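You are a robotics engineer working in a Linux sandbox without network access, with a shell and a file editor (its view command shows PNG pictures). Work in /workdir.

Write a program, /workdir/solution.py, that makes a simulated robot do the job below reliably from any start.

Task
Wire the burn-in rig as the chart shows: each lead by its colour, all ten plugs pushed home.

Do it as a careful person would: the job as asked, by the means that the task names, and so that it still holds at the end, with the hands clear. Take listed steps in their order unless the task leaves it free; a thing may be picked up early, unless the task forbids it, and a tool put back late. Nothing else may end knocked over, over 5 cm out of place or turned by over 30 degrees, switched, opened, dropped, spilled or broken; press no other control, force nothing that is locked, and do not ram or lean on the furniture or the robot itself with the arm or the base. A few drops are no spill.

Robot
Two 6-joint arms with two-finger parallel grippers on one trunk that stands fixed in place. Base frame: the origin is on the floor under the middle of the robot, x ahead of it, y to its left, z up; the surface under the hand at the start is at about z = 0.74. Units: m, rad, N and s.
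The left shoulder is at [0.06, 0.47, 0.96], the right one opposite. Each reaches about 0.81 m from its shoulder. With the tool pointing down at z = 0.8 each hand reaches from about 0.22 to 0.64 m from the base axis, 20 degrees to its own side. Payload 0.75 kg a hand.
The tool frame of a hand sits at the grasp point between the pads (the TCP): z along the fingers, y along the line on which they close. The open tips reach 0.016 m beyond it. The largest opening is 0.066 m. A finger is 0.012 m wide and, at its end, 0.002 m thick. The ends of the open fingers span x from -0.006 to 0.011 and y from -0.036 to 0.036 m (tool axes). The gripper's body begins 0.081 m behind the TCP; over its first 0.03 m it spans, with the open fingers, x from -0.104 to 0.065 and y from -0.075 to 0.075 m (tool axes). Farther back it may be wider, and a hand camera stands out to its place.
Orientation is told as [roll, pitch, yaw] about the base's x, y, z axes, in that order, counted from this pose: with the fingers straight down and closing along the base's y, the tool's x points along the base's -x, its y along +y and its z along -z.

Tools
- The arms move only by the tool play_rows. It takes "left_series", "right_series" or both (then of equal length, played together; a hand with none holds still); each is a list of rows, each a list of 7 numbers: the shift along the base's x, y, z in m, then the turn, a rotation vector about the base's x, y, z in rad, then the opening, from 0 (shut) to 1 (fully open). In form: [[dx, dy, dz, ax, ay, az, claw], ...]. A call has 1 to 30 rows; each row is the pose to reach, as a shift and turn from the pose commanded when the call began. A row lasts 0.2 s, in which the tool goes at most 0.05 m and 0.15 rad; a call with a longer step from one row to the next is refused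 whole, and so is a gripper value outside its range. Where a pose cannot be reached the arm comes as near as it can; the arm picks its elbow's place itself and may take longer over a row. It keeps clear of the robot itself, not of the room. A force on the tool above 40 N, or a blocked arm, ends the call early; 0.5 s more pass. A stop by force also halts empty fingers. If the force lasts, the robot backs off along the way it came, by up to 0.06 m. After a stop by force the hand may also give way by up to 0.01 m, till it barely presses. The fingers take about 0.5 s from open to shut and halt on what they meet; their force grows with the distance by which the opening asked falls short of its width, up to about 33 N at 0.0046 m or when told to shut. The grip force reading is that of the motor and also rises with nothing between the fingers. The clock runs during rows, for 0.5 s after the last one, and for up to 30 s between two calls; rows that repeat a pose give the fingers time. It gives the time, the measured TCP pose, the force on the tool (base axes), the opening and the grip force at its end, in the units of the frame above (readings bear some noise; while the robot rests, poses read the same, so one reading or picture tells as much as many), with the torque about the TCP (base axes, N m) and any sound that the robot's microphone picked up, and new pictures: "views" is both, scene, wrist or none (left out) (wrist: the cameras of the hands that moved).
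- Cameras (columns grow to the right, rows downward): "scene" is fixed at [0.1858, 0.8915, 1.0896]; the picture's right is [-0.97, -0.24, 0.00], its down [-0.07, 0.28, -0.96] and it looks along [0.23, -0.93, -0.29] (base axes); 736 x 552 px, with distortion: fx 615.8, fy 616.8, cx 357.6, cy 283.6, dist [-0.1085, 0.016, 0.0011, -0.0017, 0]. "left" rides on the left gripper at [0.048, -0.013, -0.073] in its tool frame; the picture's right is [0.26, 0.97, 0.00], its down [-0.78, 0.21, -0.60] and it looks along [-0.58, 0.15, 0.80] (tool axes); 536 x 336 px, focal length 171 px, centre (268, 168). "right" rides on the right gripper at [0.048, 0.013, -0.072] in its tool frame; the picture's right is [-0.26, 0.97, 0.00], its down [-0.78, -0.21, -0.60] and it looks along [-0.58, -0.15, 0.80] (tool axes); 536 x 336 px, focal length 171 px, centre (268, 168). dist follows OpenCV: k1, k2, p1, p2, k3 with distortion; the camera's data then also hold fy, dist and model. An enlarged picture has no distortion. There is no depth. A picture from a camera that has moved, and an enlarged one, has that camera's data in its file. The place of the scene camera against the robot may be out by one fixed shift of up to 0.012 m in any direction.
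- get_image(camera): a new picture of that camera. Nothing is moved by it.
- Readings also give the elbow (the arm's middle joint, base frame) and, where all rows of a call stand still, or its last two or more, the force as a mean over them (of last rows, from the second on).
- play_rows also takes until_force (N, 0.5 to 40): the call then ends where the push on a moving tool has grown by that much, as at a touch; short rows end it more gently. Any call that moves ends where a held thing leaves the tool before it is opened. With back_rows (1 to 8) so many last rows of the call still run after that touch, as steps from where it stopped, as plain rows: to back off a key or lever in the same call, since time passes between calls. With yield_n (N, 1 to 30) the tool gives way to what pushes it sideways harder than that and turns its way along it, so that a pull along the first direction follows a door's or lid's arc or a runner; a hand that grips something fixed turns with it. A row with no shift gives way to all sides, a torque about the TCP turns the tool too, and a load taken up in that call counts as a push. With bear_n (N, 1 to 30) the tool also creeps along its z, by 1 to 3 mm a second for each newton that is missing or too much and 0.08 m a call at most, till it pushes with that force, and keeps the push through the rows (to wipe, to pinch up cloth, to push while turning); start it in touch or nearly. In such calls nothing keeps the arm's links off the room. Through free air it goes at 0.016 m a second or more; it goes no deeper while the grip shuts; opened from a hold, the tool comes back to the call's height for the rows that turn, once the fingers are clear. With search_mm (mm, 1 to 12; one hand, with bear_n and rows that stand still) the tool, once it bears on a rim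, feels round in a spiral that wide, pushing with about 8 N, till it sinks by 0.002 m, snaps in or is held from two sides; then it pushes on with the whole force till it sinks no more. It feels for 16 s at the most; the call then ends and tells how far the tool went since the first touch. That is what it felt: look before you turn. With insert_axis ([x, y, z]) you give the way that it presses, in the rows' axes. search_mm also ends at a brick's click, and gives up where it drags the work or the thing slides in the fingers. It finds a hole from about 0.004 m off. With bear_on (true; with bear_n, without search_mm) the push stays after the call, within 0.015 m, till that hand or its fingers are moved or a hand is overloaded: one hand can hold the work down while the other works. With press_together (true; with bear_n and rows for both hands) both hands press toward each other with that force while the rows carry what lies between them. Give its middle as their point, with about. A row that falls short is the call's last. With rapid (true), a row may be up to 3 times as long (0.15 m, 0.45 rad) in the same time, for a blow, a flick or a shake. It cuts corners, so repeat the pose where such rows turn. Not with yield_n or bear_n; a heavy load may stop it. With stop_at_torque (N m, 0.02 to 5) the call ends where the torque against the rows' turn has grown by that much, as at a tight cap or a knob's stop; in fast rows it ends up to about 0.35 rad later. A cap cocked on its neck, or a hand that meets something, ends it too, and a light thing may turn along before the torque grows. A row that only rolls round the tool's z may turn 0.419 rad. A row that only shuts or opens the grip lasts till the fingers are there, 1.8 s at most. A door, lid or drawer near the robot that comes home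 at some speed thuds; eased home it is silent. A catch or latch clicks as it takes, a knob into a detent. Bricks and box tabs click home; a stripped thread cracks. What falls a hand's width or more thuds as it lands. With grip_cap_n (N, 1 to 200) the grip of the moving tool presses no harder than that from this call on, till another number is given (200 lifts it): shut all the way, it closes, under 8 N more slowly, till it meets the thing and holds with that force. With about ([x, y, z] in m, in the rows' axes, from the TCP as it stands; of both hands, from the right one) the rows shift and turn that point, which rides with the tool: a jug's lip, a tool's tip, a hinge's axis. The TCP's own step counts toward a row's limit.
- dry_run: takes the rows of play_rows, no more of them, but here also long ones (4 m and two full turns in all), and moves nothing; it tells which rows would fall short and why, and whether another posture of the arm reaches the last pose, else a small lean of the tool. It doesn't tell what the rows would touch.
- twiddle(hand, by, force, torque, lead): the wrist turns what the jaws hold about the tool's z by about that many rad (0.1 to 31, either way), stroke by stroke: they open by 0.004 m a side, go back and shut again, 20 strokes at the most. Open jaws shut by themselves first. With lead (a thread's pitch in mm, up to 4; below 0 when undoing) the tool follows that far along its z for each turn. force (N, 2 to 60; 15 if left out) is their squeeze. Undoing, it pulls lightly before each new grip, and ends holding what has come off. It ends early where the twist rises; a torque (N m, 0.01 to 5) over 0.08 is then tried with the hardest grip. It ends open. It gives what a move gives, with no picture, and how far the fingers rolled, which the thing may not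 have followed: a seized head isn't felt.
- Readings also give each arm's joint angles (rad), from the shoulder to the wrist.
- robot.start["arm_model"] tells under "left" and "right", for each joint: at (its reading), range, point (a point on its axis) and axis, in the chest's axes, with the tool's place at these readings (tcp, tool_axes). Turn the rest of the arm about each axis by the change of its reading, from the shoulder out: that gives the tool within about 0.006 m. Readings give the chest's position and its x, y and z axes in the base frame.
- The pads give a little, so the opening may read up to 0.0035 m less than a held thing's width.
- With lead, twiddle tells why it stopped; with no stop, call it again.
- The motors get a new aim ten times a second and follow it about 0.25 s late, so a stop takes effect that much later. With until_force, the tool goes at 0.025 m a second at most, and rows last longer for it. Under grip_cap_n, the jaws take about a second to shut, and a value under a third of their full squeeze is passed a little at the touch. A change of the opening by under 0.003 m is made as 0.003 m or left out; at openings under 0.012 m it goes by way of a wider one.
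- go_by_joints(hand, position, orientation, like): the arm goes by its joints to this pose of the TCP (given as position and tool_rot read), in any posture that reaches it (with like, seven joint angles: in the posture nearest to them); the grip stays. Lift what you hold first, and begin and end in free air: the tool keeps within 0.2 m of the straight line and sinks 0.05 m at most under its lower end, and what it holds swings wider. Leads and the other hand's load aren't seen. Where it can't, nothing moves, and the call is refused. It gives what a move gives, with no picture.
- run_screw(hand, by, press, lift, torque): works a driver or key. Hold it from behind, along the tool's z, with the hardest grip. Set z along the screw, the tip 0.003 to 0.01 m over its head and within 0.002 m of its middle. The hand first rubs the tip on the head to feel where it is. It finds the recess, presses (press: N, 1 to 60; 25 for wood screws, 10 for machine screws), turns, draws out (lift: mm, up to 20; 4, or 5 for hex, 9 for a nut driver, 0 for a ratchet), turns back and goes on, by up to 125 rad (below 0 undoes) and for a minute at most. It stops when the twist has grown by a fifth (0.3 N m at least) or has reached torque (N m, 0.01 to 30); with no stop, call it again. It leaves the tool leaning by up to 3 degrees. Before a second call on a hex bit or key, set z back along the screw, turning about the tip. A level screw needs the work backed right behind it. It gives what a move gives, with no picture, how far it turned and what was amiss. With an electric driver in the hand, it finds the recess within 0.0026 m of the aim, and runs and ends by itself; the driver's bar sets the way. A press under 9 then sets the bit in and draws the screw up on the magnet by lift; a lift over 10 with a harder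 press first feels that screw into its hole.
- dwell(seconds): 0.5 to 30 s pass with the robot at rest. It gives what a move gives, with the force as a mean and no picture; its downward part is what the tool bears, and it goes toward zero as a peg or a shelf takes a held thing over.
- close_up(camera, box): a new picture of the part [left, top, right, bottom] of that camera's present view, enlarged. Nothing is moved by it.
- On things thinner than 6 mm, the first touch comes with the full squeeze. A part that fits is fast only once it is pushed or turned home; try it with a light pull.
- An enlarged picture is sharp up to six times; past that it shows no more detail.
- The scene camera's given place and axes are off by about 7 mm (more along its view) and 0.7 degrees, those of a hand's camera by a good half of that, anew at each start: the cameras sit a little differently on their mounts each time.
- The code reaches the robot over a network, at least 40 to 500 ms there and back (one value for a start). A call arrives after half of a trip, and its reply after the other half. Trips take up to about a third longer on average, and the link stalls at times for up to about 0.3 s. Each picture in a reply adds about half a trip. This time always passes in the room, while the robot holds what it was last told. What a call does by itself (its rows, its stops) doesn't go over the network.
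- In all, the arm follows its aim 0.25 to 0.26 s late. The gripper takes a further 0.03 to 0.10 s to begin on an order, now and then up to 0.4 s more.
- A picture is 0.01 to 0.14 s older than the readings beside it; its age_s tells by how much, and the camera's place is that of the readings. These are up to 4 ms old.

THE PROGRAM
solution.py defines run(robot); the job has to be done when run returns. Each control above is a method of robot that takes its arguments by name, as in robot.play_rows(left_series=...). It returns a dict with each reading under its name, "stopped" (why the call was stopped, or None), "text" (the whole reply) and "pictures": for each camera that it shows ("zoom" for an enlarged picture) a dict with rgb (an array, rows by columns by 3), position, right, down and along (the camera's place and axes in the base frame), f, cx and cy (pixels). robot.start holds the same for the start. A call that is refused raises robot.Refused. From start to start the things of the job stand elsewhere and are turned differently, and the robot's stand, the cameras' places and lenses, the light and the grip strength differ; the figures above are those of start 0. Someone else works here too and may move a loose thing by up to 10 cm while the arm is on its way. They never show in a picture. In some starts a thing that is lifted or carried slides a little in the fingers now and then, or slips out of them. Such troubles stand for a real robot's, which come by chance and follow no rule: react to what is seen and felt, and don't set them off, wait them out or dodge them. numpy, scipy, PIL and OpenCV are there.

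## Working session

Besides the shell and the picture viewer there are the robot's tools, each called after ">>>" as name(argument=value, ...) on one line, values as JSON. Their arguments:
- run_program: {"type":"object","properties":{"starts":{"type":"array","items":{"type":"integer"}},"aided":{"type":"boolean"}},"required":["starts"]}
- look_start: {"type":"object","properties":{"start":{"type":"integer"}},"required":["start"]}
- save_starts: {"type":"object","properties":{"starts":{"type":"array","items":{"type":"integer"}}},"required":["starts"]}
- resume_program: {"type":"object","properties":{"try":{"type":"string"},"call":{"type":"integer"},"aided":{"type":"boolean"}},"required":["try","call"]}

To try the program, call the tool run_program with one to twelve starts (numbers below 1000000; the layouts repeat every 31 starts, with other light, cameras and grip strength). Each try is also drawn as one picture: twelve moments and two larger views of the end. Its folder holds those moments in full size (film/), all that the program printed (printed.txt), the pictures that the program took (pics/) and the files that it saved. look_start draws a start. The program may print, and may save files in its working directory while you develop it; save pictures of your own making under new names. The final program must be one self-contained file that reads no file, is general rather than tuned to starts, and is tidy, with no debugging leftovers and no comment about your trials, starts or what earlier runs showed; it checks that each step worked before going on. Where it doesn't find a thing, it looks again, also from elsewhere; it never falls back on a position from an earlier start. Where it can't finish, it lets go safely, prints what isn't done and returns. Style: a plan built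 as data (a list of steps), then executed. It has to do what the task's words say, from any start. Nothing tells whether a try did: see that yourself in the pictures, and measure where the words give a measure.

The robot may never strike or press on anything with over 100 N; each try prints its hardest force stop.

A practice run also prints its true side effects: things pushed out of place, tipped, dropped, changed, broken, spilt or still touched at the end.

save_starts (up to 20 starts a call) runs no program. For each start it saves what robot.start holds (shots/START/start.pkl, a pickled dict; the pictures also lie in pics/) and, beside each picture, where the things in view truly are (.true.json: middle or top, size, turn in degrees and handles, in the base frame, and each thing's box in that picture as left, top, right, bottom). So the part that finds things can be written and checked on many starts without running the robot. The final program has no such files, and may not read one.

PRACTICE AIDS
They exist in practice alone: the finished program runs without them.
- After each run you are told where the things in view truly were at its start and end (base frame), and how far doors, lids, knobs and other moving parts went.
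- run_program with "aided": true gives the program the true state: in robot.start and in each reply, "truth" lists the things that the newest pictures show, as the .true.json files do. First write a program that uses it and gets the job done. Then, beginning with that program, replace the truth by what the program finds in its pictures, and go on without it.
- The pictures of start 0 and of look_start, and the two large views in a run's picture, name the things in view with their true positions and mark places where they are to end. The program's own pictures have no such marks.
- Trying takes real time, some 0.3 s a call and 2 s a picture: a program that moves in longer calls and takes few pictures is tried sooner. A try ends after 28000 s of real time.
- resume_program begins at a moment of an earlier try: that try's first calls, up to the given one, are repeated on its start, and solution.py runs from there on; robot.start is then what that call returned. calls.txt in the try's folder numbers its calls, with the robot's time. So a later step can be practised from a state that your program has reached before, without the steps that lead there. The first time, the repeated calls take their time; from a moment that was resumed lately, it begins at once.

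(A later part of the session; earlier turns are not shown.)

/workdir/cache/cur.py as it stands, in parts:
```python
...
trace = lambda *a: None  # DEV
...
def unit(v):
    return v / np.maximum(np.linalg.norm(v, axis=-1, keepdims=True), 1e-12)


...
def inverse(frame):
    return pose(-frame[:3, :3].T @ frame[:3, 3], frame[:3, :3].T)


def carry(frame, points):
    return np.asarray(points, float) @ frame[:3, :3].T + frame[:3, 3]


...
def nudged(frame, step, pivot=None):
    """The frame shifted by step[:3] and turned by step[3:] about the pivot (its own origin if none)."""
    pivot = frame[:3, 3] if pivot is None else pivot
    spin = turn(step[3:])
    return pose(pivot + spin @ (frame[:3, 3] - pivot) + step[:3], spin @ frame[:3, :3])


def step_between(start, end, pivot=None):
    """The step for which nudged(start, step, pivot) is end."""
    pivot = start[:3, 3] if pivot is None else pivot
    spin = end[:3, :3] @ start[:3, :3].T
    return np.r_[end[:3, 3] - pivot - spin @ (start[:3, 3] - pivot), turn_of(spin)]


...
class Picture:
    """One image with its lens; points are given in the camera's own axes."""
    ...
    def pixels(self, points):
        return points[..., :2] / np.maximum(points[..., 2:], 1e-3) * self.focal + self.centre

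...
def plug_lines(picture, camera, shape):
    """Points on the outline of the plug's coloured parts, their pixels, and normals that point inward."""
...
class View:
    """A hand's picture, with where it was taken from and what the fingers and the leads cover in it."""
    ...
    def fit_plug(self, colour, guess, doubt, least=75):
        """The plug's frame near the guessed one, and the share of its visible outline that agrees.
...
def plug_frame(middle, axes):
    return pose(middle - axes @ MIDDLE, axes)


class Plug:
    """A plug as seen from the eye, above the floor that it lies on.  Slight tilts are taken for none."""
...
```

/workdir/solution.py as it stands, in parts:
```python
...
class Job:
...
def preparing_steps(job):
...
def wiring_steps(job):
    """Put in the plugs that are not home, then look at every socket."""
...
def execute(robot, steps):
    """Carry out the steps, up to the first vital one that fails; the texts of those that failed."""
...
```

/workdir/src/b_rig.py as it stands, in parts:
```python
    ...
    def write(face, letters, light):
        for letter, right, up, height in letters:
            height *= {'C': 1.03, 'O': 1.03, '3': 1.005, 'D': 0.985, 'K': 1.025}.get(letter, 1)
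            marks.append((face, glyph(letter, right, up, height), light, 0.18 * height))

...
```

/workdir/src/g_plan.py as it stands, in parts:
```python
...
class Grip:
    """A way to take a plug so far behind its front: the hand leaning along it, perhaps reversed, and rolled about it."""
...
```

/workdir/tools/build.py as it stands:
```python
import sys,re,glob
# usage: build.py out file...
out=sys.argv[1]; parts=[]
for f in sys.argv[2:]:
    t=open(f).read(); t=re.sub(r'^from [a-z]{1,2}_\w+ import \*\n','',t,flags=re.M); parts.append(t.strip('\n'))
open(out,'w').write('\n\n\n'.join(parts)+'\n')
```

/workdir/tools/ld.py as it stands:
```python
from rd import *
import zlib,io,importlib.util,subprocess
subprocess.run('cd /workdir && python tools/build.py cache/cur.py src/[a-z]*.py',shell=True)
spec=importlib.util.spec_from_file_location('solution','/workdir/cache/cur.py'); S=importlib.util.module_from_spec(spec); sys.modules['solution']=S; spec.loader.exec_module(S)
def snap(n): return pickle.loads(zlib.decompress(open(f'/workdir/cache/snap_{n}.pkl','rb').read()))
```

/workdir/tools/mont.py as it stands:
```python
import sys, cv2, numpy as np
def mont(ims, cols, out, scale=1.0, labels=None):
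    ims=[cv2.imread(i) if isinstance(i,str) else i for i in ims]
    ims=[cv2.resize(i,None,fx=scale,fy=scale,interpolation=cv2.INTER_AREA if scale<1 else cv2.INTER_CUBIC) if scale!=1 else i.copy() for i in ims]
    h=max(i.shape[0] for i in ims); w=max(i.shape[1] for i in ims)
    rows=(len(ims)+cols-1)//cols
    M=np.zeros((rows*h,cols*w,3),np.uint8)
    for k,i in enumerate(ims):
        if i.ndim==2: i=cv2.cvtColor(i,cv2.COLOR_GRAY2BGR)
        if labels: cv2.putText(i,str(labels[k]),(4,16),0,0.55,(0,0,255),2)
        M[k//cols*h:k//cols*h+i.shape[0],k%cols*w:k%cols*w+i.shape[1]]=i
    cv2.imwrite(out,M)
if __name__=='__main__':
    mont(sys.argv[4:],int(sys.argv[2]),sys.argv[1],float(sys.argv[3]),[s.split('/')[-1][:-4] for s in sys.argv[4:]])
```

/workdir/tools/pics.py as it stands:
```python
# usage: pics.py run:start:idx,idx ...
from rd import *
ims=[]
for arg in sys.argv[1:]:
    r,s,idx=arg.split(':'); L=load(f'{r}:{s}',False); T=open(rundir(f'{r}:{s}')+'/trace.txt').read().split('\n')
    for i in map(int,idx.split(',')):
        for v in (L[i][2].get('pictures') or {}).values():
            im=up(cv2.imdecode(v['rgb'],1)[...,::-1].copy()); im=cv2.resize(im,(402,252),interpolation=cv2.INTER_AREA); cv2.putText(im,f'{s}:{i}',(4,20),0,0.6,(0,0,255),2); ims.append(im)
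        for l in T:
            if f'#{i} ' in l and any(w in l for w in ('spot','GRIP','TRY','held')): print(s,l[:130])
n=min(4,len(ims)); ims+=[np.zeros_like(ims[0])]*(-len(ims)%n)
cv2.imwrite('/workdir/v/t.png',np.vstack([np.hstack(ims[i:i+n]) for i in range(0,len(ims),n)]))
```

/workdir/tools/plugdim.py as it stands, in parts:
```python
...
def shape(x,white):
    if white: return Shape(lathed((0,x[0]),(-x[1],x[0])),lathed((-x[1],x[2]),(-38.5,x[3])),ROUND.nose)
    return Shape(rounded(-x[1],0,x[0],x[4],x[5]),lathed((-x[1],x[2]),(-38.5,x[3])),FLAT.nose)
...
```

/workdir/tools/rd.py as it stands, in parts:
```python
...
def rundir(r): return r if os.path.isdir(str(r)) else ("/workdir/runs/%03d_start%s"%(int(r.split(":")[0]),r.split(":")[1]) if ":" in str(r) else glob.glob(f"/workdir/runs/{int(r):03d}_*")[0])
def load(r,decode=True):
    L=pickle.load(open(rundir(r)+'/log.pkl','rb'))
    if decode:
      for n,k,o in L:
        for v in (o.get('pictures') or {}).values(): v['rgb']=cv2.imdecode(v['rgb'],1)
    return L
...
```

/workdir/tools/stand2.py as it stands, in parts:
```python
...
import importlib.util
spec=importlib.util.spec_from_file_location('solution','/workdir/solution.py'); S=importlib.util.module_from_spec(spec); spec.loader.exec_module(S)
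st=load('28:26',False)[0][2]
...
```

```bash
cd /workdir; python tools/stat.py 48
```

```text
35 1222s  w>PDC:rd+ y>S1:r(6.3)d+ w>SDC:d+ b>DD:d+ b>S2:d+ y>DB:d+ r>DA:d+ r>S3:r(6.0)d+ g>S4:rd+ g>DC:d+
76 1014s  y>DB:r(2.9)d+ b>S2:rd+ y>S1:rd+ b>DD:d+ w>SDC:d+ w>PDC:d+ r>S3:d+ g>DC:d+ g>S4:r(6.5)d+ r>DA:d+
77 1017s  b>S2:r(5.9)d+ y>DB:d+ y>S1:rd+ w>SDC:rd+ b>DD:d+ w>PDC:d+ r>DA:d+ r>S3:d+ g>S4:r(19.9)d+ g>DC:rd+
78 983s  b>S2:r(5.9)d+ y>DB:r(5.6)d+ y>S1:dB+ b>DD:d+ w>SDC:d+ w>PDC:d+ r>DA:d+ r>S3:r(5.3)d+ g>DC:r(19.6)d+ g>S4:r(5.3)d+
79 1004s  y>S1:r(5.3)Sd+ w>SDC:d+ b>S2:r(6.3)d+ b>DD:d+ y>DB:d+ w>PDC:d+ r>DA:r(0.0)xr(5.0)d+ r>S3:d+ g>DC:rd+ g>S4:r(20.1)d+
80 1048s  y>S1:rd+ b>S2:d+ y>DB:r(5.5)d+ b>DD:d+ w>SDC:rd+ w>PDC:d+ r>S3:d+ r>DA:d+ g>S4:d+ g>DC:rd+
83 1122s  b>DD:d+ y>DB:r(19.9)d+ y>S1:d+ b>S2:d+ r>DA:d+ w>SDC:d+ w>PDC:d+ g>S4:rrd+ g>DC:r(5.9)d+ r>S3:r(0.0)xrxr(3.0)d+
84 2299s  b>S2:r(0.0)xr(0.0)xr(2.5)dBn+ y>DB:r(5.5)d+ g>S4:r(19.6)r(4.6)r(5.5)r(0.0)xr(11.0)d(19.8)S+ y>S1:r(19.9)d+ w>SDC:dc!dc!dc!dc!rrrrrrrr[F] r>DA:d+ b>DD:d+ w>PDC:d+ g>DC:d+ r>S3:d+
85 1189s  w>PDC:rd+ b>S2:d+ y>DB:r(5.8)d+ w>SDC:rd+ y>S1:rd+ b>DD:d+ g>S4:r(6.0)d+ g>DC:d+ r>S3:rrd+ r>DA:r(6.1)d+
86 1242s  b>DD:r(26.0)xr(5.9)d+ y>S1:r(5.3)d+ w>SDC:rd+ b>S2:d+ y>DB:d+ w>PDC:d+ r>DA:d+ r>S3:d+ g>S4:r(6.2)d+ g>DC:r(5.7)d+
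97 1021s  w>PDC:rd+ y>S1:r(5.9)d+ w>SDC:d+ b>DD:d+ b>S2:d+ y>DB:d+ r>DA:d+ r>S3:r(0.0)xd+ g>S4:rd+ g>DC:d+
128 1405s  w>PDC:rd+ y>S1:r(5.9)d+ w>SDC:d+ b>DD:d+ b>S2:d+ y>DB:r(5.1)d+ r>DA:d+ r>S3:r(0.0)xrd+ g>S4:rd+ g>DC:d+
```

```bash
cd /workdir/tools; awk '/TRY white SOURCE DC/{f=1} /TRY red DOCK A/{f=0} f' ../runs/048_start84/trace.txt | grep -v "spot\|sight\|bend\| grip \|lowered\|TRY" | cut -c1-170 | head -70
```

```text
1068 #540 close 0.88 [1.5 1.5 1.1] 7.04 -0.00 0.00 0.00
1068 #540 GRIP [ -38.9 -264.6 7. ] -83.56 0.00 0.00 (right direct 19.00 0.35 0.00 0.00 7.00 8.50)
1081 #540 gripped 10.60 -0.12 [-2.2 -1.2 -0.2 -3.4 1.3 -2.6]
1093 #550 held 0.72 [ -4.8 0.5 1.1 -23.7 287.7 -87.5]
1099 #555 held 0.78 [ 0.1 -0. -0.2 -0. 181.8 -36.5]
1099 #555 cannot 5.96 [ 0.9 0.7 1.8 -1.7 0.5 2.1]
1099 #555 INSERT FAILED 10.60
1099 #555 place inf False
1120 #555 laid 10.60 [-2.1 -1.4 -0.5 -2. 5.1 -4.8]
1132 #567 close 0.94 [-0.4 2.1 1.7] 7.88 -0.00 0.00 0.00
1132 #567 GRIP [ -45.2 -257.9 7.9] -61.64 0.00 0.00 (right direct 14.00 0.45 0.00 0.00 12.00 8.50)
1146 #567 gripped 10.60 -1.38 [ 0.5 -1.1 -1.1 -4.6 -3.6 -0.1]
1158 #578 held 0.93 [ -5.2 0.7 -0.1 -32. 393. -119.7]
1158 #578 cannot 2.11 [ 0.9 0.7 1.8 -1.7 0.5 2.2]
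1158 #578 INSERT FAILED 10.60
1158 #578 place inf False
1178 #578 laid 10.60 [-0. -1.1 -0.8 -1.1 -1.8 -1. ]
1190 #589 close 0.97 [-0.6 1.8 1.2] 7.53 0.00 0.00 0.00
1190 #589 GRIP [ -52.2 -244.6 7.5] -47.03 0.00 0.00 (right direct 14.00 0.45 0.00 0.00 12.00 8.50)
1205 #589 gripped 10.60 -0.52 [ 0. -2.4 -1.1 -7.1 0.4 -7.8]
1217 #601 held 0.74 [ 3.2 -0.5 -3.8 -34.5 471.9 -135. ]
1217 #601 cannot 10.24 [ 0.9 0.7 1.8 -1.9 0.6 2.4]
1217 #601 INSERT FAILED 10.60
1217 #601 place inf False
1241 #601 laid 10.60 [ 0.3 -2.3 -0.3 -3.8 -2.8 -7.4]
1254 #616 close 0.95 [-0.9 1.2 1.2] 7.53 0.01 0.00 0.00
1254 #616 GRIP [ -53.8 -226.3 7.5] -30.36 0.00 0.00 (right direct 14.00 0.45 0.00 0.00 12.00 8.50)
1267 #616 gripped 10.40 -0.95 [ 0.6 -1.3 -0.9 -1.5 -4.4 -8. ]
1278 #626 held 0.79 [ 0.5 0.1 -2.3 0. 40.1 -3.6]
1282 #630 held 0.75 [ -1. -0.2 -0.1 -16.9 429.4 -134.5]
1282 #630 cannot 6.91 [ 0.9 0.7 1.8 -1.9 0.6 2.3]
1282 #630 INSERT FAILED 10.40
1282 #630 place inf False
1307 #630 laid 10.40 [-0.7 -2.3 -0.3 -2.4 2.7 -3. ]
1314 #644 place 11.96 ([-105. -270. 6.] -45.00)
1330 #646 close 0.99 [-0.7 0.4 1.9] 7.97 0.01 0.00 0.00
1330 #646 GRIP [ -55.3 -228.2 8. ] -29.58 0.00 0.00 (right relay 14.00 0.00 0 0 12.00 8.50)
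1330 #646 place 11.95 ([-105. -270. 6.] -45.00)
1359 #646 gripped 10.60 -1.56 [ 1.3 -0.2 -1.6 -1. -5.9 -2.7]
1378 #646 laid 10.60 [ 3. 1.9 1.1 9.2 -11.1 -2.7]
1385 #671 place 11.82 ([-105. -195. 6.] 0.00)
1400 #673 place 11.74 ([ -90. -165. 6.] 0.00)
1415 #675 close 0.98 [-0.1 0.8 1.7] 7.81 0.01 0.00 0.00
1415 #675 GRIP [-101.2 -261.2 7.8] -38.39 0.00 0.00 (right relay 14.00 0.00 0 0 12.00 8.50)
1415 #675 place 11.72 ([ -90. -165. 6.] 0.00)
1444 #675 gripped 10.60 -0.43 [ 4. 1.3 -0.9 5.9 -14.2 -0. ]
1459 #675 laid 10.60 [-0.3 -0. 0.8 0. -1.1 -2.4]
1467 #695 place 13.09 ([-165. -285. 6.] -45.00)
1484 #697 place 13.02 ([-165. -285. 6.] -45.00)
1503 #699 close 0.99 [-1. 0.2 2. ] 8.04 -0.00 0.00 0.00
1503 #699 GRIP [ -90.4 -173.9 8. ] 1.37 0.00 0.00 (right relay 14.00 0.00 0 0 12.00 8.50)
1503 #699 place 12.91 ([-165. -285. 6.] -45.00)
1532 #699 gripped 10.60 -0.73 [ 0.6 1.1 -1.3 -2.3 -4.4 3.2]
1554 #699 laid 10.60 [ 1.9 -0.2 1.4 1. -3.5 -4.5]
1561 #723 place 13.27 ([-225. -270. 6.] 0.00)
1579 #725 close 0.97 [-0.9 0.6 2. ] 8.09 0.00 0.00 0.00
1579 #725 GRIP [-164.2 -278.5 8.1] -36.86 0.00 0.00 (right relay 14.00 0.00 0 0 12.00 8.50)
1579 #725 place 13.24 ([-225. -270. 6.] 0.00)
1609 #725 gripped 10.60 -0.08 [ 1.9 0.2 -0.2 -0.2 -9. -2.2]
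1628 #725 laid 10.60 [ 1. -0.4 1.9 0.6 -3.9 -5.4]
1636 #749 place 12.21 ([-225. -210. 6.] 0.00)
1655 #751 close 0.97 [-0.9 -0.6 1.9] 7.95 0.00 0.00 0.00
1655 #751 GRIP [-224.5 -268.3 7.9] -1.61 0.00 0.00 (right relay 14.00 0.00 0 0 12.00 8.50)
1655 #751 place 12.03 ([-210. -120. 6.] 0.00)
1681 #751 gripped 10.60 -1.33 [ 0.1 0.1 -1.3 0.3 -0.6 -2.3]
1704 #751 laid 10.60 [ 1.8 2.7 1.7 6.9 -10.1 -0.6]
1712 #773 place 11.58 ([-195. -45. 6.] 0.00)
1726 #775 close 0.95 [-0.9 0.2 1.9] 8.01 -0.02 0.00 0.00
1726 #775 GRIP [-220.4 -141. 8. ] -36.19 0.00 0.00 (right relay 14.00 0.00 0 0 12.00 8.50)
1726 #775 place 11.84 ([-195. -45. 6.] 0.00)
```

```bash
cd /workdir/tools; python pics.py 48:84:538,550,555,578,601,626,630,644 >/dev/null; python - <<'E'
from rd import *
L=load('48:84',False); print(np.round(L[0][2]['arm_model']['right']['range'],2))
E
grep -h "cannot" ../runs/0[34]*/trace.txt | cut -c1-80
```

```text
[[-3.05  3.05]
 [-1.82  1.22]
 [ 0.    0.  ]
 [ 0.03  3.11]
 [-3.05  3.05]
 [-1.83  2.2 ]
 [-3.05  3.05]]
 753 #410 cannot 11.87 [ 1. 0.7 1.9 -1.7 0.7 2.4]
 817 #439 cannot 20.86 [ 0.9 0.7 1.9 -1.8 0.6 2.4]
 450 #237 cannot 10.67 [ 1. 1.1 0.7 -0.5 1.1 1.1]
 366 #235 cannot 8.99 [ 0.5 0.3 2.4 -1.4 0.3 1.7]
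1099 #555 cannot 5.96 [ 0.9 0.7 1.8 -1.7 0.5 2.1]
1158 #578 cannot 2.11 [ 0.9 0.7 1.8 -1.7 0.5 2.2]
1217 #601 cannot 10.24 [ 0.9 0.7 1.8 -1.9 0.6 2.4]
1282 #630 cannot 6.91 [ 0.9 0.7 1.8 -1.9 0.6 2.3]
```

View /workdir/v/t.png

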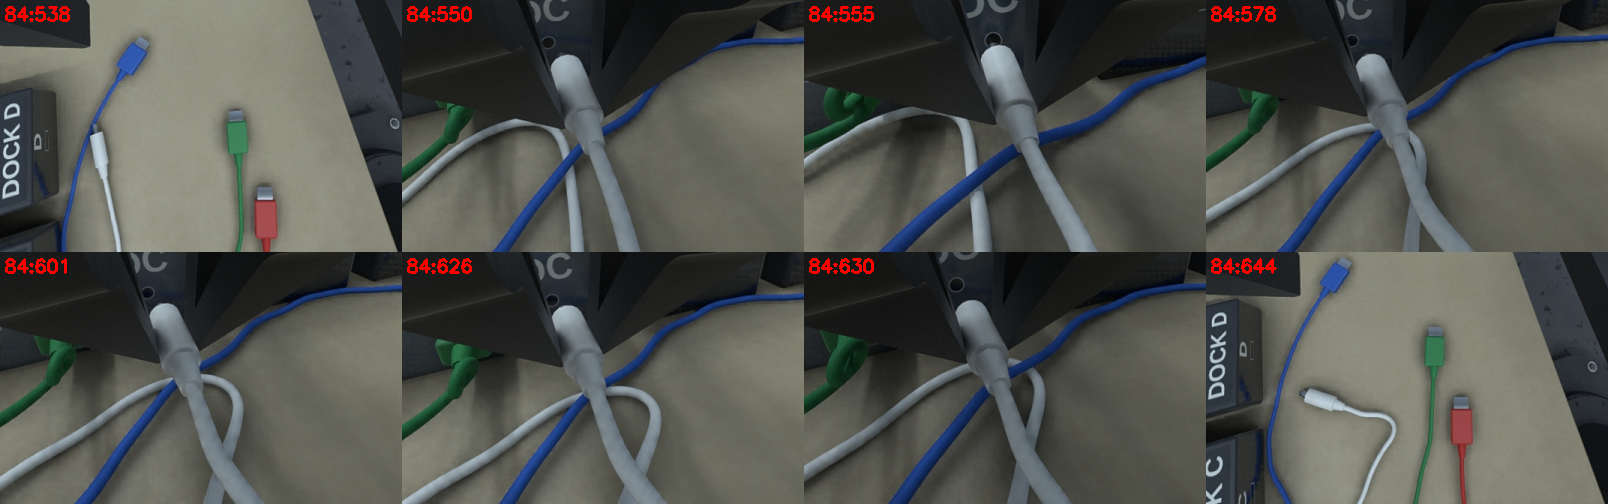

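```bash
cd /workdir/tools; grep -A14 "TRY white SOURCE DC" ../runs/048_start76/trace.txt | grep "held\|GRIP" | cut -c1-120; for f in ../runs/0{38,45,48}_*/trace.txt; do awk -v f=$f '/TRY/{c=$4} / held /&&c=="white"{print substr(f,9,11),$0}' $f; done | tr -d '[]' | awk '{p=$10<0?-$10:$10; n++; if(p>120||$5<0.8) print} END{print n}' | cut -c1-100
```

```text
 536 #332 GRIP [-132. -399.8 6.4] -92.99 0.00 0.00 (right direct 14.00 0.45 0.00 0.00 12.00 8.50)
 570 #347 held 0.89 [ 1.2 -0. -1.6 0. 0.4 -5.7]
 575 #353 held 0.90 [-0.2 0.1 0.2 -0. -4.7 3.4]
038_start36  484 #304 held 0.78  1. 0.2 -1.7 -0. -2.7 -5.8
038_start43  753 #410 held 0.93  -2. 1. -2.9 -19. 434.2 -70.8
038_start43  817 #439 held 0.74  6. -0.5 -5.6 -34.3 397.1 -134.9
045_start70  418 #228 held 0.69  0.3 -0.3 -2.5 -0. 21.8 10. 
045_start70  425 #234 held 0.70  0.1 0.1 0. -0. 2.2 -1.3
045_start71  632 #390 held 0.72  0.4 0.3 -1.7 -0. 4.3 -8.7
045_start71  637 #396 held 0.72  0.3 0. -0.2 -0. -1.4 3.3
048_start84 1093 #550 held 0.72  -4.8 0.5 1.1 -23.7 287.7 -87.5
048_start84 1099 #555 held 0.78  0.1 -0. -0.2 -0. 181.8 -36.5
048_start84 1158 #578 held 0.93  -5.2 0.7 -0.1 -32. 393. -119.7
048_start84 1217 #601 held 0.74  3.2 -0.5 -3.8 -34.5 471.9 -135. 
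048_start84 1278 #626 held 0.79  0.5 0.1 -2.3 0. 40.1 -3.6
048_start84 1282 #630 held 0.75  -1. -0.2 -0.1 -16.9 429.4 -134.5
048_start85  165 #99 held 0.79 -0.1 -0.1 -1.4 -0. 3.2 7.8
048_start97  397 #227 held 0.76  -0. -0. 0.1 0. -11.1 0.3
148
```

```bash
cd /workdir/tools; cat > heldv.py <<'E'
from ld import *
import types
def view_of(o):
    v=o['pictures']['zoom']; p=S.Picture(dict(v,rgb=cv2.imdecode(v['rgb'],1))); st=o['state']
    return S.View(types.SimpleNamespace(camera=st['camera'],seat=st['seat'],gap=st['gap'],table=st['table']),p),st
def nominal(back,lean):
    plug=S.Plug('white',S.plug_frame(0.006*S.Z,np.eye(3)))
    g=S.Grip(types.SimpleNamespace(side='right'),plug,0,0.0118,0.012,back,lean,direct=True); return S.inverse(g.frame)
if __name__=='__main__':
  ims=[]
  for r,i,back,lean in (('48:76',347,14,.45),('48:84',578,14,.45),('48:84',626,14,.45),('48:84',630,14,.45),('48:84',550,19,.35),('38:43',410,14,.45)):
    o=load(r,False)[i][2]; view,st=view_of(o); guess=st['tool']@nominal(back*S.MM,lean)
    doubt=np.diag(np.square([2*S.MM,0.7*S.MM,2*S.MM,0.001,0.1,0.05]))
    im=cv2.resize(view.picture.rgb.astype(np.uint8)[...,::-1],None,fx=2,fy=2,interpolation=cv2.INTER_CUBIC); im=np.ascontiguousarray(im)
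    for (pitch,al,u),col in (((0,0,0),(0,0,255)),((0.4,-4,0),(0,255,0))):
        g=guess@S.nudged(np.eye(4),np.r_[al*S.MM,0,u*S.MM,0,pitch,0],S.MIDDLE)
        fr,sh=view.fit_plug('white',g,doubt,25); print(r,i,pitch,round(sh,2),(S.step_between(np.eye(4),S.inverse(guess)@fr)/S.MM).round(0))
        cam=S.inverse(fr)@view.camera
        for px in S.plug_lines(view.picture,cam,S.ROUND)[1]: cv2.circle(im,tuple(np.int32(px*2+0.5)),1,col,-1)
        cv2.circle(im,tuple(np.int32(2*view.picture.pixels(S.carry(S.inverse(cam),[0.01,0,0]))+0.5)),4,col,1)
    c=np.int32(2*view.picture.pixels(S.carry(S.inverse(view.camera)@guess,[-0.02,0,0]))); y=max(0,c[1]-230); x=max(0,c[0]-200)
    im=im[y:y+440,x:x+400]; ims.append(cv2.copyMakeBorder(im,0,440-im.shape[0],0,400-im.shape[1],0))
  cv2.imwrite('/workdir/v/t.png',np.vstack([np.hstack(ims[:3]),np.hstack(ims[3:])]))
E
python heldv.py; grep -B12 "#410 held" ../runs/038_start43/trace.txt | grep GRIP | cut -c1-120
```

```text
48:76 347 0 0.89 [ 0. -0. -2.  0.  3. -5.]
48:76 347 0.4 0.9 [-0.  0. -1. -2. 19. -9.]
48:84 578 0 0.7 [-0.  0. -1.  0. -7. -1.]
48:84 578 0.4 0.73 [ -2.   0.  -1. -11. 166. -54.]
48:84 626 0 0.8 [-0.  0. -1.  0. 40. -3.]
48:84 626 0.4 0.82 [-1.  0. -1. -1. 58. -6.]
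48:84 630 0 0.64 [-0.  0. -1.  0. 10.  5.]
48:84 630 0.4 0.75 [ -1.   0.  -1.  -8. 198. -58.]
48:84 550 0 0.67 [ -1.  -0.  -1.   0. -16.  -7.]
48:84 550 0.4 0.74 [ -3.   0.  -0. -12. 151. -54.]
38:43 410 0 0.65 [  4.   1.  -0.  -0.  25. -16.]
38:43 410 0.4 0.51 [  1.   1.   1.  -6. 101. -29.]
 724 #396 GRIP [-117.6 -233.1 9.2] -80.23 0.00 0.00 (right direct 19.00 0.45 0.00 0.00 7.00 8.50)
```

View /workdir/v/t.png

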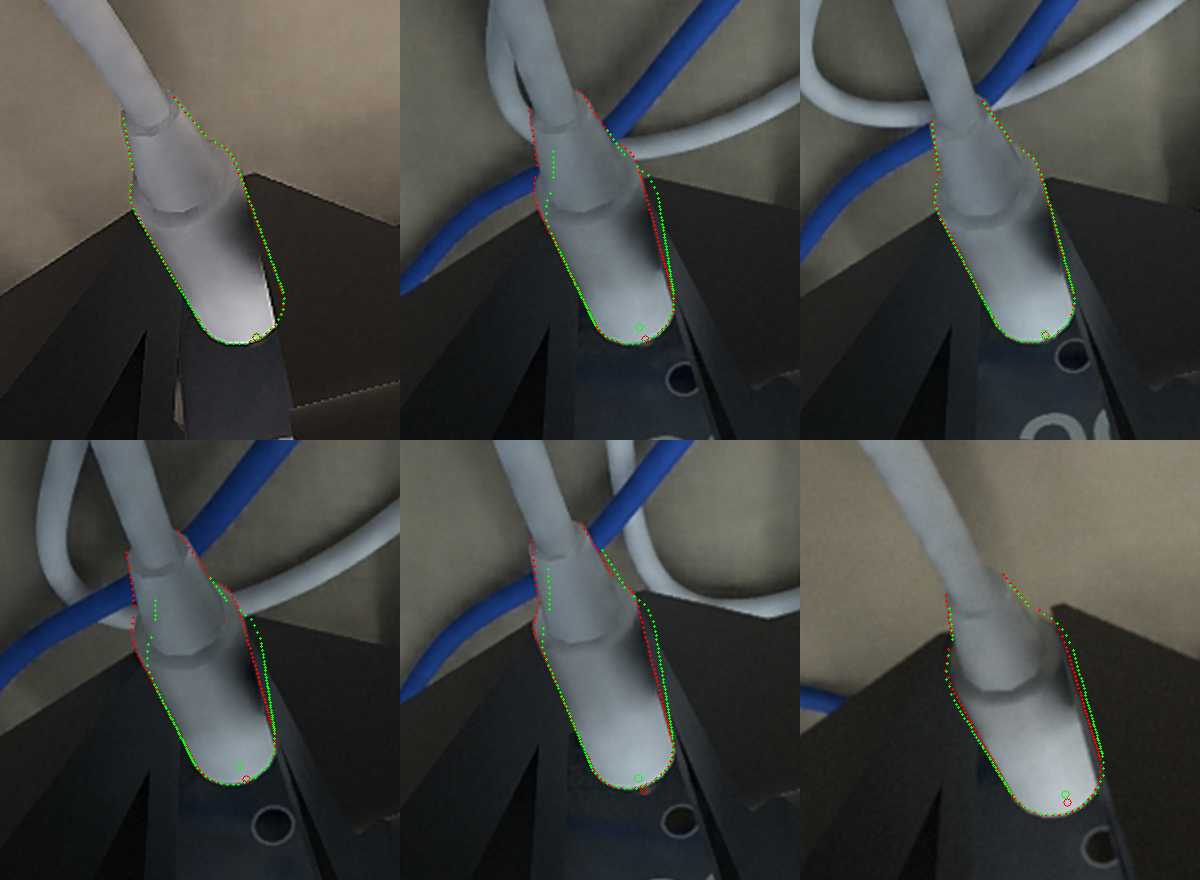

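```bash
cd /workdir/tools; python - <<'E'
import glob,numpy as np,re
rows=[]
for f in sorted(glob.glob('/workdir/runs/0[234]*/trace.txt')):
    run=f.split('/')[3]
    if int(run[:3]) not in (27,28,38,45,48): continue
    c=None
    for l in open(f):
        w=l.replace('[',' ').replace(']',' ').split()
        if len(w)>3 and w[2]=='TRY': c=w[3]
        if len(w)>9 and w[2]=='held': rows.append((run,w[1],c,*map(float,w[3:10])))
A=np.array([r[3:] for r in rows]); W=np.array([r[2]=='white' for r in rows])
np.set_printoptions(precision=2,suppress=True,linewidth=200)
for m in (W,~W): print(m.sum()); print(np.percentile(A[m],[1,5,50,95,99],axis=0))
for r in rows:
    if abs(r[8])>100 or abs(r[9])>45 or abs(r[4])>4 or r[3]<0.66: print(*r)
E
```

```text
246
[[   0.71   -1.55   -0.55   -4.16  -28.26  -72.77 -127.84]
 [   0.75   -0.4    -0.4    -3.2     0.    -17.07  -10.62]
 [   0.87    0.3     0.     -0.4     0.     -0.8     0.15]
 [   0.93    1.98    0.4     0.2     0.     45.27   10.73]
 [   0.94    4.33    0.87    0.83    9.85  427.02   46.79]]
983
[[   0.75   -1.62   -0.6    -1.62  -15.   -106.35  -20.44]
 [   0.88   -0.8    -0.3    -0.99   -6.2   -25.32  -10.09]
 [   0.98   -0.1     0.      0.      0.7    -1.5     0.1 ]
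 [   1.      0.4     0.4     0.7     9.2    42.69   11.2 ]
 [   1.      1.42    0.6     1.8    18.64   82.68   19.32]]
027_start1 #310 yellow 0.95 -0.8 -0.4 -1.7 -1.0 105.0 -8.7
027_start15 #185 yellow 1.0 0.5 0.2 0.4 4.7 -122.9 15.9
027_start4 #552 white 0.79 4.6 1.5 -3.9 16.6 181.0 64.2
027_start4 #572 white 0.77 7.5 1.9 -3.2 24.2 232.4 98.3
027_start4 #575 white 0.83 -0.3 0.6 0.2 40.0 424.1 156.9
027_start7 #76 white 0.82 2.6 0.0 1.1 -0.0 -135.7 -9.2
027_start9 #100 yellow 0.93 -0.1 0.6 0.3 -17.1 4.6 45.5
027_start9 #315 white 0.72 4.0 0.0 -3.6 0.3 -153.0 -3.0
028_start21 #284 blue 0.89 -0.4 -0.2 0.0 29.6 -189.7 3.7
028_start22 #153 blue 0.96 -0.6 -0.1 -0.3 6.1 100.8 -7.2
028_start24 #242 blue 0.88 7.1 -0.9 -0.1 9.3 26.5 -5.6
028_start27 #315 yellow 0.97 -0.7 0.1 -4.8 26.6 -241.5 14.2
028_start27 #488 green 0.77 8.2 1.8 1.5 3.2 36.5 2.9
028_start9 #617 green 0.92 -10.7 0.1 -2.1 12.1 74.0 12.2
028_start9 #620 green 0.91 -10.6 0.2 -1.9 -5.1 65.0 12.8
038_start30 #245 blue 0.63 11.3 -0.8 -4.7 70.3 217.5 48.4
038_start30 #250 blue 0.75 3.3 0.7 -2.8 15.1 296.4 70.7
038_start30 #628 red 0.96 1.4 -0.7 5.6 -6.7 -118.9 -18.9
038_start34 #587 green 0.97 -0.1 0.2 1.1 0.3 -138.9 -0.7
038_start37 #538 red 0.97 -0.4 0.2 -1.5 0.0 107.5 -4.2
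038_start43 #410 white 0.93 -2.0 1.0 -2.9 -19.0 434.2 -70.8
038_start43 #439 white 0.74 6.0 -0.5 -5.6 -34.3 397.1 -134.9
045_start59 #478 blue 0.99 0.3 0.1 0.0 -6.7 -103.6 -11.2
045_start64 #459 red 0.92 6.7 -1.0 1.8 24.9 51.4 -36.3
045_start70 #98 yellow 0.98 0.1 -0.2 -0.6 -1.0 -138.8 1.9
045_start73 #130 yellow 0.99 -1.4 -0.0 2.8 1.8 -151.8 1.7
045_start73 #133 yellow 0.99 -1.3 -0.0 2.7 2.5 -146.4 2.4
045_start75 #413 red 0.98 0.1 0.2 0.5 -4.2 -121.8 -6.4
045_start88 #257 blue 0.99 -1.1 0.4 -0.4 3.9 121.3 -9.5
048_start79 #416 red 0.98 -1.5 0.0 2.0 5.5 -166.0 20.3
048_start84 #439 green 0.96 -0.7 -1.6 -2.9 -247.7 -21.4 -52.9
048_start84 #550 white 0.72 -4.8 0.5 1.1 -23.7 287.7 -87.5
048_start84 #555 white 0.78 0.1 -0.0 -0.2 -0.0 181.8 -36.5
048_start84 #578 white 0.93 -5.2 0.7 -0.1 -32.0 393.0 -119.7
048_start84 #601 white 0.74 3.2 -0.5 -3.8 -34.5 471.9 -135.0
048_start84 #630 white 0.75 -1.0 -0.2 -0.1 -16.9 429.4 -134.5
```

```bash
cd /workdir/tools; cat > grabheld.py <<'E'
from rd import *
import importlib.util
r=sys.argv[1]; L=load(r,False)
spec=importlib.util.spec_from_file_location('solution',rundir(r)+'/solution.py'); S=importlib.util.module_from_spec(spec); sys.modules['solution']=S; spec.loader.exec_module(S)
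def dec(o):
    o=dict(o)
    if o.get('pictures'): o['pictures']={k:dict(v,rgb=cv2.imdecode(v['rgb'],1)) for k,v in o['pictures'].items()}
    return o
class Replay:
    Refused=KeyError
    def __init__(s): s.start=dec(L[0][2]); s.n=0
    def __getattr__(s,name):
        def call(**kw):
            s.n+=1; n,k,o=L[s.n]; assert n==name,(s.n,n,name)
            return dec(o)
        return call
R=Replay(); out=[]; old=S.Job.measure_held
def mh(self,arm,colour,held):
    res=old(self,arm,colour,held); out.append((r,R.n,colour,held,res,L[R.n][2])); return res
S.Job.measure_held=mh
job=S.Job(R)
try:
    S.execute(R,S.preparing_steps(job))
    for _ in range(3): S.execute(R,S.wiring_steps(job))
except Exception as e: print(r,R.n,len(L),repr(e)[:80])
pickle.dump(out,open('/workdir/cache/held_%s.pkl'%r.replace(':','_'),'wb'))
E
export OMP_NUM_THREADS=1 OPENBLAS_NUM_THREADS=1; time (echo 48:84 38:43 38:30 45:70 45:71 45:73 45:64 48:79 27:4 28:27 28:9 27:9 | tr ' ' '\n' | xargs -P2 -n1 python grabheld.py)
```

```text
38:43 681 681 IndexError('list index out of range')
38:30 840 840 IndexError('list index out of range')
45:70 723 723 IndexError('list index out of range')
45:71 700 700 IndexError('list index out of range')
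48:84 1079 1079 IndexError('list index out of range')
45:64 688 688 IndexError('list index out of range')
45:73 899 899 IndexError('list index out of range')
48:79 634 634 IndexError('list index out of range')
28:27 640 640 IndexError('list index out of range')
27:4 654 654 IndexError('list index out of range')
Still running in the background as job /tmp/bash_jobs.1000/70add0ead851 (pid 12460).
```

```bash
cd /workdir/tools; cat > heldt.py <<'E'
from heldv import *
import glob
MM=S.MM
def mh(view,st,colour,held,sy,pen):
    guess=st['tool']@held
    doubt=np.diag(np.square([2*MM,0.7*MM,2*MM,0.05 if colour!='white' else 0.001,0.1,sy]))
    best=None,0.0
    for pitch,along,up in sorted(S.itertools.product((0,0.25,-0.25,0.5,-0.5),(0,6,-6),(0,5,-5)),key=lambda s:np.abs(s)@[24,1,1.2]):
        sl=guess@S.nudged(np.eye(4),np.r_[along*MM,0,up*MM,0,pitch,0],S.MIDDLE)
        fr,sh=view.fit_plug(colour,sl,doubt,25)
        askew=abs(fr[:3,0]@st['tool'][:3,1])
        best=max(best,(fr,sh-0.07*any((pitch,along,up))-pen*max(0,askew-0.02)),key=lambda f:f[1])
        if best[1]>0.77: break
    return best,guess
np.set_printoptions(precision=1,suppress=True,linewidth=200)
d=[]
for f in sorted(glob.glob('/workdir/cache/held_*.pkl')):
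    for r,n,colour,held,res,o in pickle.load(open(f,'rb')):
        view,st=view_of(o)
        ahead=S.unit(held[:3,0]*[1,0,1]); 
        (fr,sh),guess=mh(view,st,colour,held,0.025,4)
        new=S.step_between(np.eye(4),S.inverse(guess)@fr)/MM
        old=S.step_between(np.eye(4),S.inverse(held)@res)/MM if res is not None else np.full(6,np.nan)
        d.append(new-old)
        if not (abs(new-old)<[.5,.3,.5,15,15,8]).all() or abs(old[4])>100 or sh<0.7: print(r,n,colour,old,'->',new,round(sh,2))
print(len(d),np.nanpercentile(np.abs(d),[50,90],axis=0))
E
time python heldt.py
```

```text
27:4 548 white [  1.1  -0.3  -1.6   0.   -9.4 -13.8] -> [ 0.4 -0.5 -1.2  0.  13.9 -7.4] 0.78
27:4 552 white [  4.6   1.5  -3.9  16.6 181.   64.2] -> [-0.2 -0.   0.1  0.   1.9  1.8] 0.77
27:4 572 white [  7.5   1.9  -3.2  24.2 232.4  98.3] -> [  -6.5   -1.     4.3   10.4 -222.8  -41.8] 0.68
27:4 575 white [ -0.3   0.6   0.2  40.  424.1 156.9] -> [  -6.8   -1.     4.4    5.2 -210.8  -40.6] 0.66
27:9 315 white [   4.     0.    -3.6    0.3 -153.    -3. ] -> [ 0.2  0.3 -1.8  0.  10.  -6.2] 0.66
27:9 320 white [-0.4  0.1  0.2  0.3 35.2  2.7] -> [-1.2  0.2  0.9  0.  69.5  2.5] 0.7
28:27 315 yellow [  -0.7    0.1   -4.8   26.6 -241.5   14.2] -> [  -0.7    0.1   -4.8   26.2 -242.3   13.8] 0.98
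28:27 493 green [  1.3  -0.3  -0.3  -5.8 -14.1   7.2] -> [ 0.7 -0.2 -0.1 -8.3 -7.2  1.4] 0.89
38:30 245 blue [ 11.3  -0.8  -4.7  70.3 217.5  48.4] -> [ 11.   -1.3  -3.9  36.4 112.4 -14. ] 0.47
38:30 250 blue [  3.3   0.7  -2.8  15.1 296.4  70.7] -> [   5.2    0.4   -1.5  -11.8 -334.3  -53.2] 0.52
38:30 270 blue [ -0.2   0.2   0.2  -4.2 -33.5   2.9] -> [  -6.1   -0.1    2.1   16.2 -254.5  -37.6] 0.55
38:30 273 blue [ -0.2   0.1   0.3  -4.8 -26.9  -2.7] -> [   5.7    0.2   -0.2   -2.4 -277.9  -49.7] 0.42
38:30 279 blue [ -0.2   0.    0.1  -1.6 -24.6  -3.9] -> [  -8.2   -0.5    2.9    0.2 -302.6  -52.8] 0.41
38:30 305 blue [ -0.    1.2   1.7 -14.6 -32.6  30.1] -> [   3.6    1.3    2.   -27.7 -382.8  -18.9] 0.31
38:30 308 blue [ -0.    1.1   1.8 -16.8 -32.2  25.4] -> [   3.6    1.2    2.   -34.4 -358.2  -23. ] 0.34
38:30 314 blue [-0.1  0.1 -0.   4.2 -5.4  3.3] -> [   5.     0.2   -0.   -11.2 -415.   -40.3] 0.24
38:30 332 blue [-0.1  0.   0.  -1.8 -3.7 -0.2] -> [   4.4    0.1   -0.1   -8.2 -324.5  -40.6] 0.26
38:30 628 red [   1.4   -0.7    5.6   -6.7 -118.9  -18.9] -> [   1.4   -0.7    5.6   -6.  -117.5  -17.9] 0.96
38:43 410 white [ -2.    1.   -2.9 -19.  434.2 -70.8] -> [  0.5   0.4  -3.2  -0.    8.  -12.8] 0.72
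38:43 439 white [   6.    -0.5   -5.6  -34.3  397.1 -134.9] -> [  1.5   0.4  -3.1  -0.    8.3 -13.1] 0.74
45:70 98 yellow [   0.1   -0.2   -0.6   -1.  -138.8    1.9] -> [   0.1   -0.2   -0.6   -1.1 -138.7    1.9] 0.98
45:70 228 white [ 0.3 -0.3 -2.5 -0.  21.8 10. ] -> [ 0.3 -0.3 -2.5 -0.  20.6  9.6] 0.68
45:73 130 yellow [  -1.4   -0.     2.8    1.8 -151.8    1.7] -> [  -1.4   -0.     2.8    1.6 -151.7    1.6] 0.99
45:73 133 yellow [  -1.3   -0.     2.7    2.5 -146.4    2.4] -> [  -1.3   -0.     2.7    2.4 -146.7    2.3] 0.99
48:79 416 red [  -1.5    0.     2.     5.5 -166.    20.3] -> [  -1.4    0.     2.     4.9 -166.7   19.8] 0.98
48:84 550 white [ -4.8   0.5   1.1 -23.7 287.7 -87.5] -> [  0.4  -0.   -1.3   0.  -17.5  -6.3] 0.66
48:84 555 white [  0.1  -0.   -0.2  -0.  181.8 -36.5] -> [   3.2   -0.    -0.2  -16.1 -279.4   60.2] 0.59
48:84 578 white [  -5.2    0.7   -0.1  -32.   393.  -119.7] -> [ 0.5  0.2 -2.5  0.  -4.  -0.9] 0.7
48:84 601 white [   3.2   -0.5   -3.8  -34.5  471.9 -135. ] -> [  5.6   1.   -7.2  -5.7 568.  -22.8] 0.84
48:84 630 white [  -1.    -0.2   -0.1  -16.9  429.4 -134.5] -> [  0.2  -0.   -0.   -0.  -28.9   7.4] 0.65
274 [[0.  0.  0.  0.1 0.1 0.1]
 [0.  0.  0.  0.8 1.7 0.9]]
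real	0m35.990s
user	0m52.693s
sys	0m0.202s
```

```bash
cd /workdir/tools; python - <<'E'
t=open('heldt.py').read()
t=t.replace("sh-0.07*any((pitch,along,up))-pen*max(0,askew-0.02)","sh-pen*max(0,askew-0.02)-0.4*abs(d[4])-10*np.linalg.norm(d[:3])")
t=t.replace("        askew=","        d=S.step_between(np.eye(4),S.inverse(guess)@fr,S.MIDDLE)\n        askew=").replace("best[1]>0.77","best[1]>0.72")
t=t.replace("        view,st=view_of(o)\n","        view,st=view_of(o)\n        if abs(held[1,0])>0.04: held=last\n        last=held\n")
t=t.replace("sh<0.7","sh<0.62")
open('heldt.py','w').write(t)
E
python heldt.py; python pics.py 38:30:245,250,273,332 27:4:548,552,572,575 >/dev/null
```

```text
27:4 548 white [  1.1  -0.3  -1.6   0.   -9.4 -13.8] -> [ 0.4 -0.5 -1.2  0.  13.9 -7.4] 0.76
27:4 552 white [  4.6   1.5  -3.9  16.6 181.   64.2] -> [-0.2 -0.   0.1  0.   1.9  1.8] 0.77
27:4 572 white [ 11.3   3.9  -8.4  42.2 413.4 162.2] -> [ -0.8   0.    1.5  -1.8 -52.2  13.7] 0.72
27:4 575 white [  4.3   2.   -3.6  57.2 605.1 221. ] -> [ -1.4  -0.1   1.8   0.  -29.8  17.9] 0.68
27:9 104 yellow [ -0.1   0.6   0.4 -15.9  -0.7  44.2] -> [  0.5   0.9   0.1  -8.7 -16.3  44.8] 0.78
27:9 315 white [   4.     0.    -3.6    0.3 -153.    -3. ] -> [ 0.6  0.2 -2.   0.  -2.9 -5.9] 0.66
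27:9 320 white [-0.4  0.1  0.2  0.3 35.2  2.7] -> [ 0.2  0.1 -0.  -0.4 -9.5  3.3] 0.7
28:27 315 yellow [  -0.7    0.1   -4.8   26.6 -241.5   14.2] -> [  -0.7    0.1   -4.8   26.2 -242.3   13.8] 0.81
28:27 488 green [ 8.2  1.8  1.5  3.2 36.5  2.9] -> [11.6  1.   0.2 10.3  1.5 20.5] 0.77
28:27 493 green [  1.3  -0.3  -0.3  -5.8 -14.1   7.2] -> [ 0.7 -0.2 -0.1 -8.3 -7.2  1.4] 0.88
38:30 245 blue [ 11.3  -0.8  -4.7  70.3 217.5  48.4] -> [ 10.2  -1.5  -2.2  31.6 -70.8  -8.1] 0.38
38:30 250 blue [ 13.9   0.3  -8.1  85.8 511.7 127.9] -> [  3.6  -3.2   3.3  57.6 -34.7  -4.4] 0.49
38:30 270 blue [ 13.8   0.4  -7.8  84.5 477.9 130.1] -> [ -0.4  -0.5   7.3  12.4 -50.1  13.5] 0.47
38:30 273 blue [ 13.9   0.3  -7.7  82.1 484.6 125.2] -> [  2.6  -3.3   4.4  62.9 -39.9  -4.1] 0.48
38:30 279 blue [ 13.8   0.3  -7.6  81.  460.1 120.6] -> [  0.   -1.    6.9  -0.1 -27.9  -0.5] 0.39
38:30 305 blue [ 14.4   1.4  -5.9  75.4 425.5 152. ] -> [  2.3  -2.7   6.2  29.1  21.1 -22.1] 0.3
38:30 308 blue [ 14.4   1.3  -5.8  72.1 426.  147.9] -> [10.6 -0.6 -0.8 22.2 30.2 15.9] 0.39
38:30 314 blue [ 14.3   1.3  -5.8  77.4 420.8 150. ] -> [  10.4   -0.7    0.1   21.4 -113.7    5.5] 0.33
38:30 332 blue [ 14.3   1.4  -5.7  75.8 417.  150. ] -> [10.6 -0.5 -1.1 26.7 66.8  1.7] 0.33
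38:30 628 red [   1.4   -0.7    5.6   -6.7 -118.9  -18.9] -> [   1.4   -0.7    5.6   -6.  -117.5  -17.9] 0.87
38:43 410 white [ -2.    1.   -2.9 -19.  434.2 -70.8] -> [  0.5   0.4  -3.2  -0.    8.  -12.8] 0.69
38:43 439 white [   6.    -0.5   -5.6  -34.3  397.1 -134.9] -> [ 2.6  0.2 -3.6  0.  -7.3 -9.5] 0.74
45:70 98 yellow [   0.1   -0.2   -0.6   -1.  -138.8    1.9] -> [   0.1   -0.2   -0.6   -1.1 -138.7    1.9] 0.9
45:70 228 white [ 0.3 -0.3 -2.5 -0.  21.8 10. ] -> [ 0.6 -0.3 -2.6 -0.9 -1.1  6.3] 0.69
45:70 234 white [ 0.1  0.1  0.  -0.   2.2 -1.3] -> [  0.6   0.1  -0.2   0.6 -20.3  -4.2] 0.72
45:71 390 white [ 0.4  0.3 -1.7 -0.   4.3 -8.7] -> [  0.9   0.2  -2.    0.7 -15.1  -5.4] 0.73
45:73 130 yellow [  -1.4   -0.     2.8    1.8 -151.8    1.7] -> [  -1.4   -0.     2.8    1.6 -151.7    1.6] 0.92
45:73 133 yellow [  -1.3   -0.     2.7    2.5 -146.4    2.4] -> [  -1.3   -0.     2.7    2.4 -146.7    2.3] 0.92
48:79 416 red [  -1.5    0.     2.     5.5 -166.    20.3] -> [  -1.4    0.     2.     4.9 -166.7   19.8] 0.9
48:84 550 white [ -4.8   0.5   1.1 -23.7 287.7 -87.5] -> [ -0.2   0.   -1.    0.    2.7 -10.6] 0.68
48:84 555 white [  -4.8    0.5    1.   -21.   469.  -126.2] -> [ -1.6   0.2  -0.2  -1.9  11.  -17.5] 0.67
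48:84 578 white [  -5.2    0.7   -0.1  -32.   393.  -119.7] -> [ 0.2  0.2 -2.3 -0.2  2.6 -2. ] 0.69
48:84 601 white [   3.2   -0.5   -3.8  -34.5  471.9 -135. ] -> [ 1.   0.1 -1.8  0.2 -1.1 -1.7] 0.72
48:84 630 white [  -1.    -0.2   -0.1  -16.9  429.4 -134.5] -> [  0.4  -0.1  -0.1   0.  -21.2   4.1] 0.65
274 [[ 0.   0.   0.   0.1  0.1  0.1]
 [ 0.3  0.   0.1  0.9 11.1  1.9]]
```

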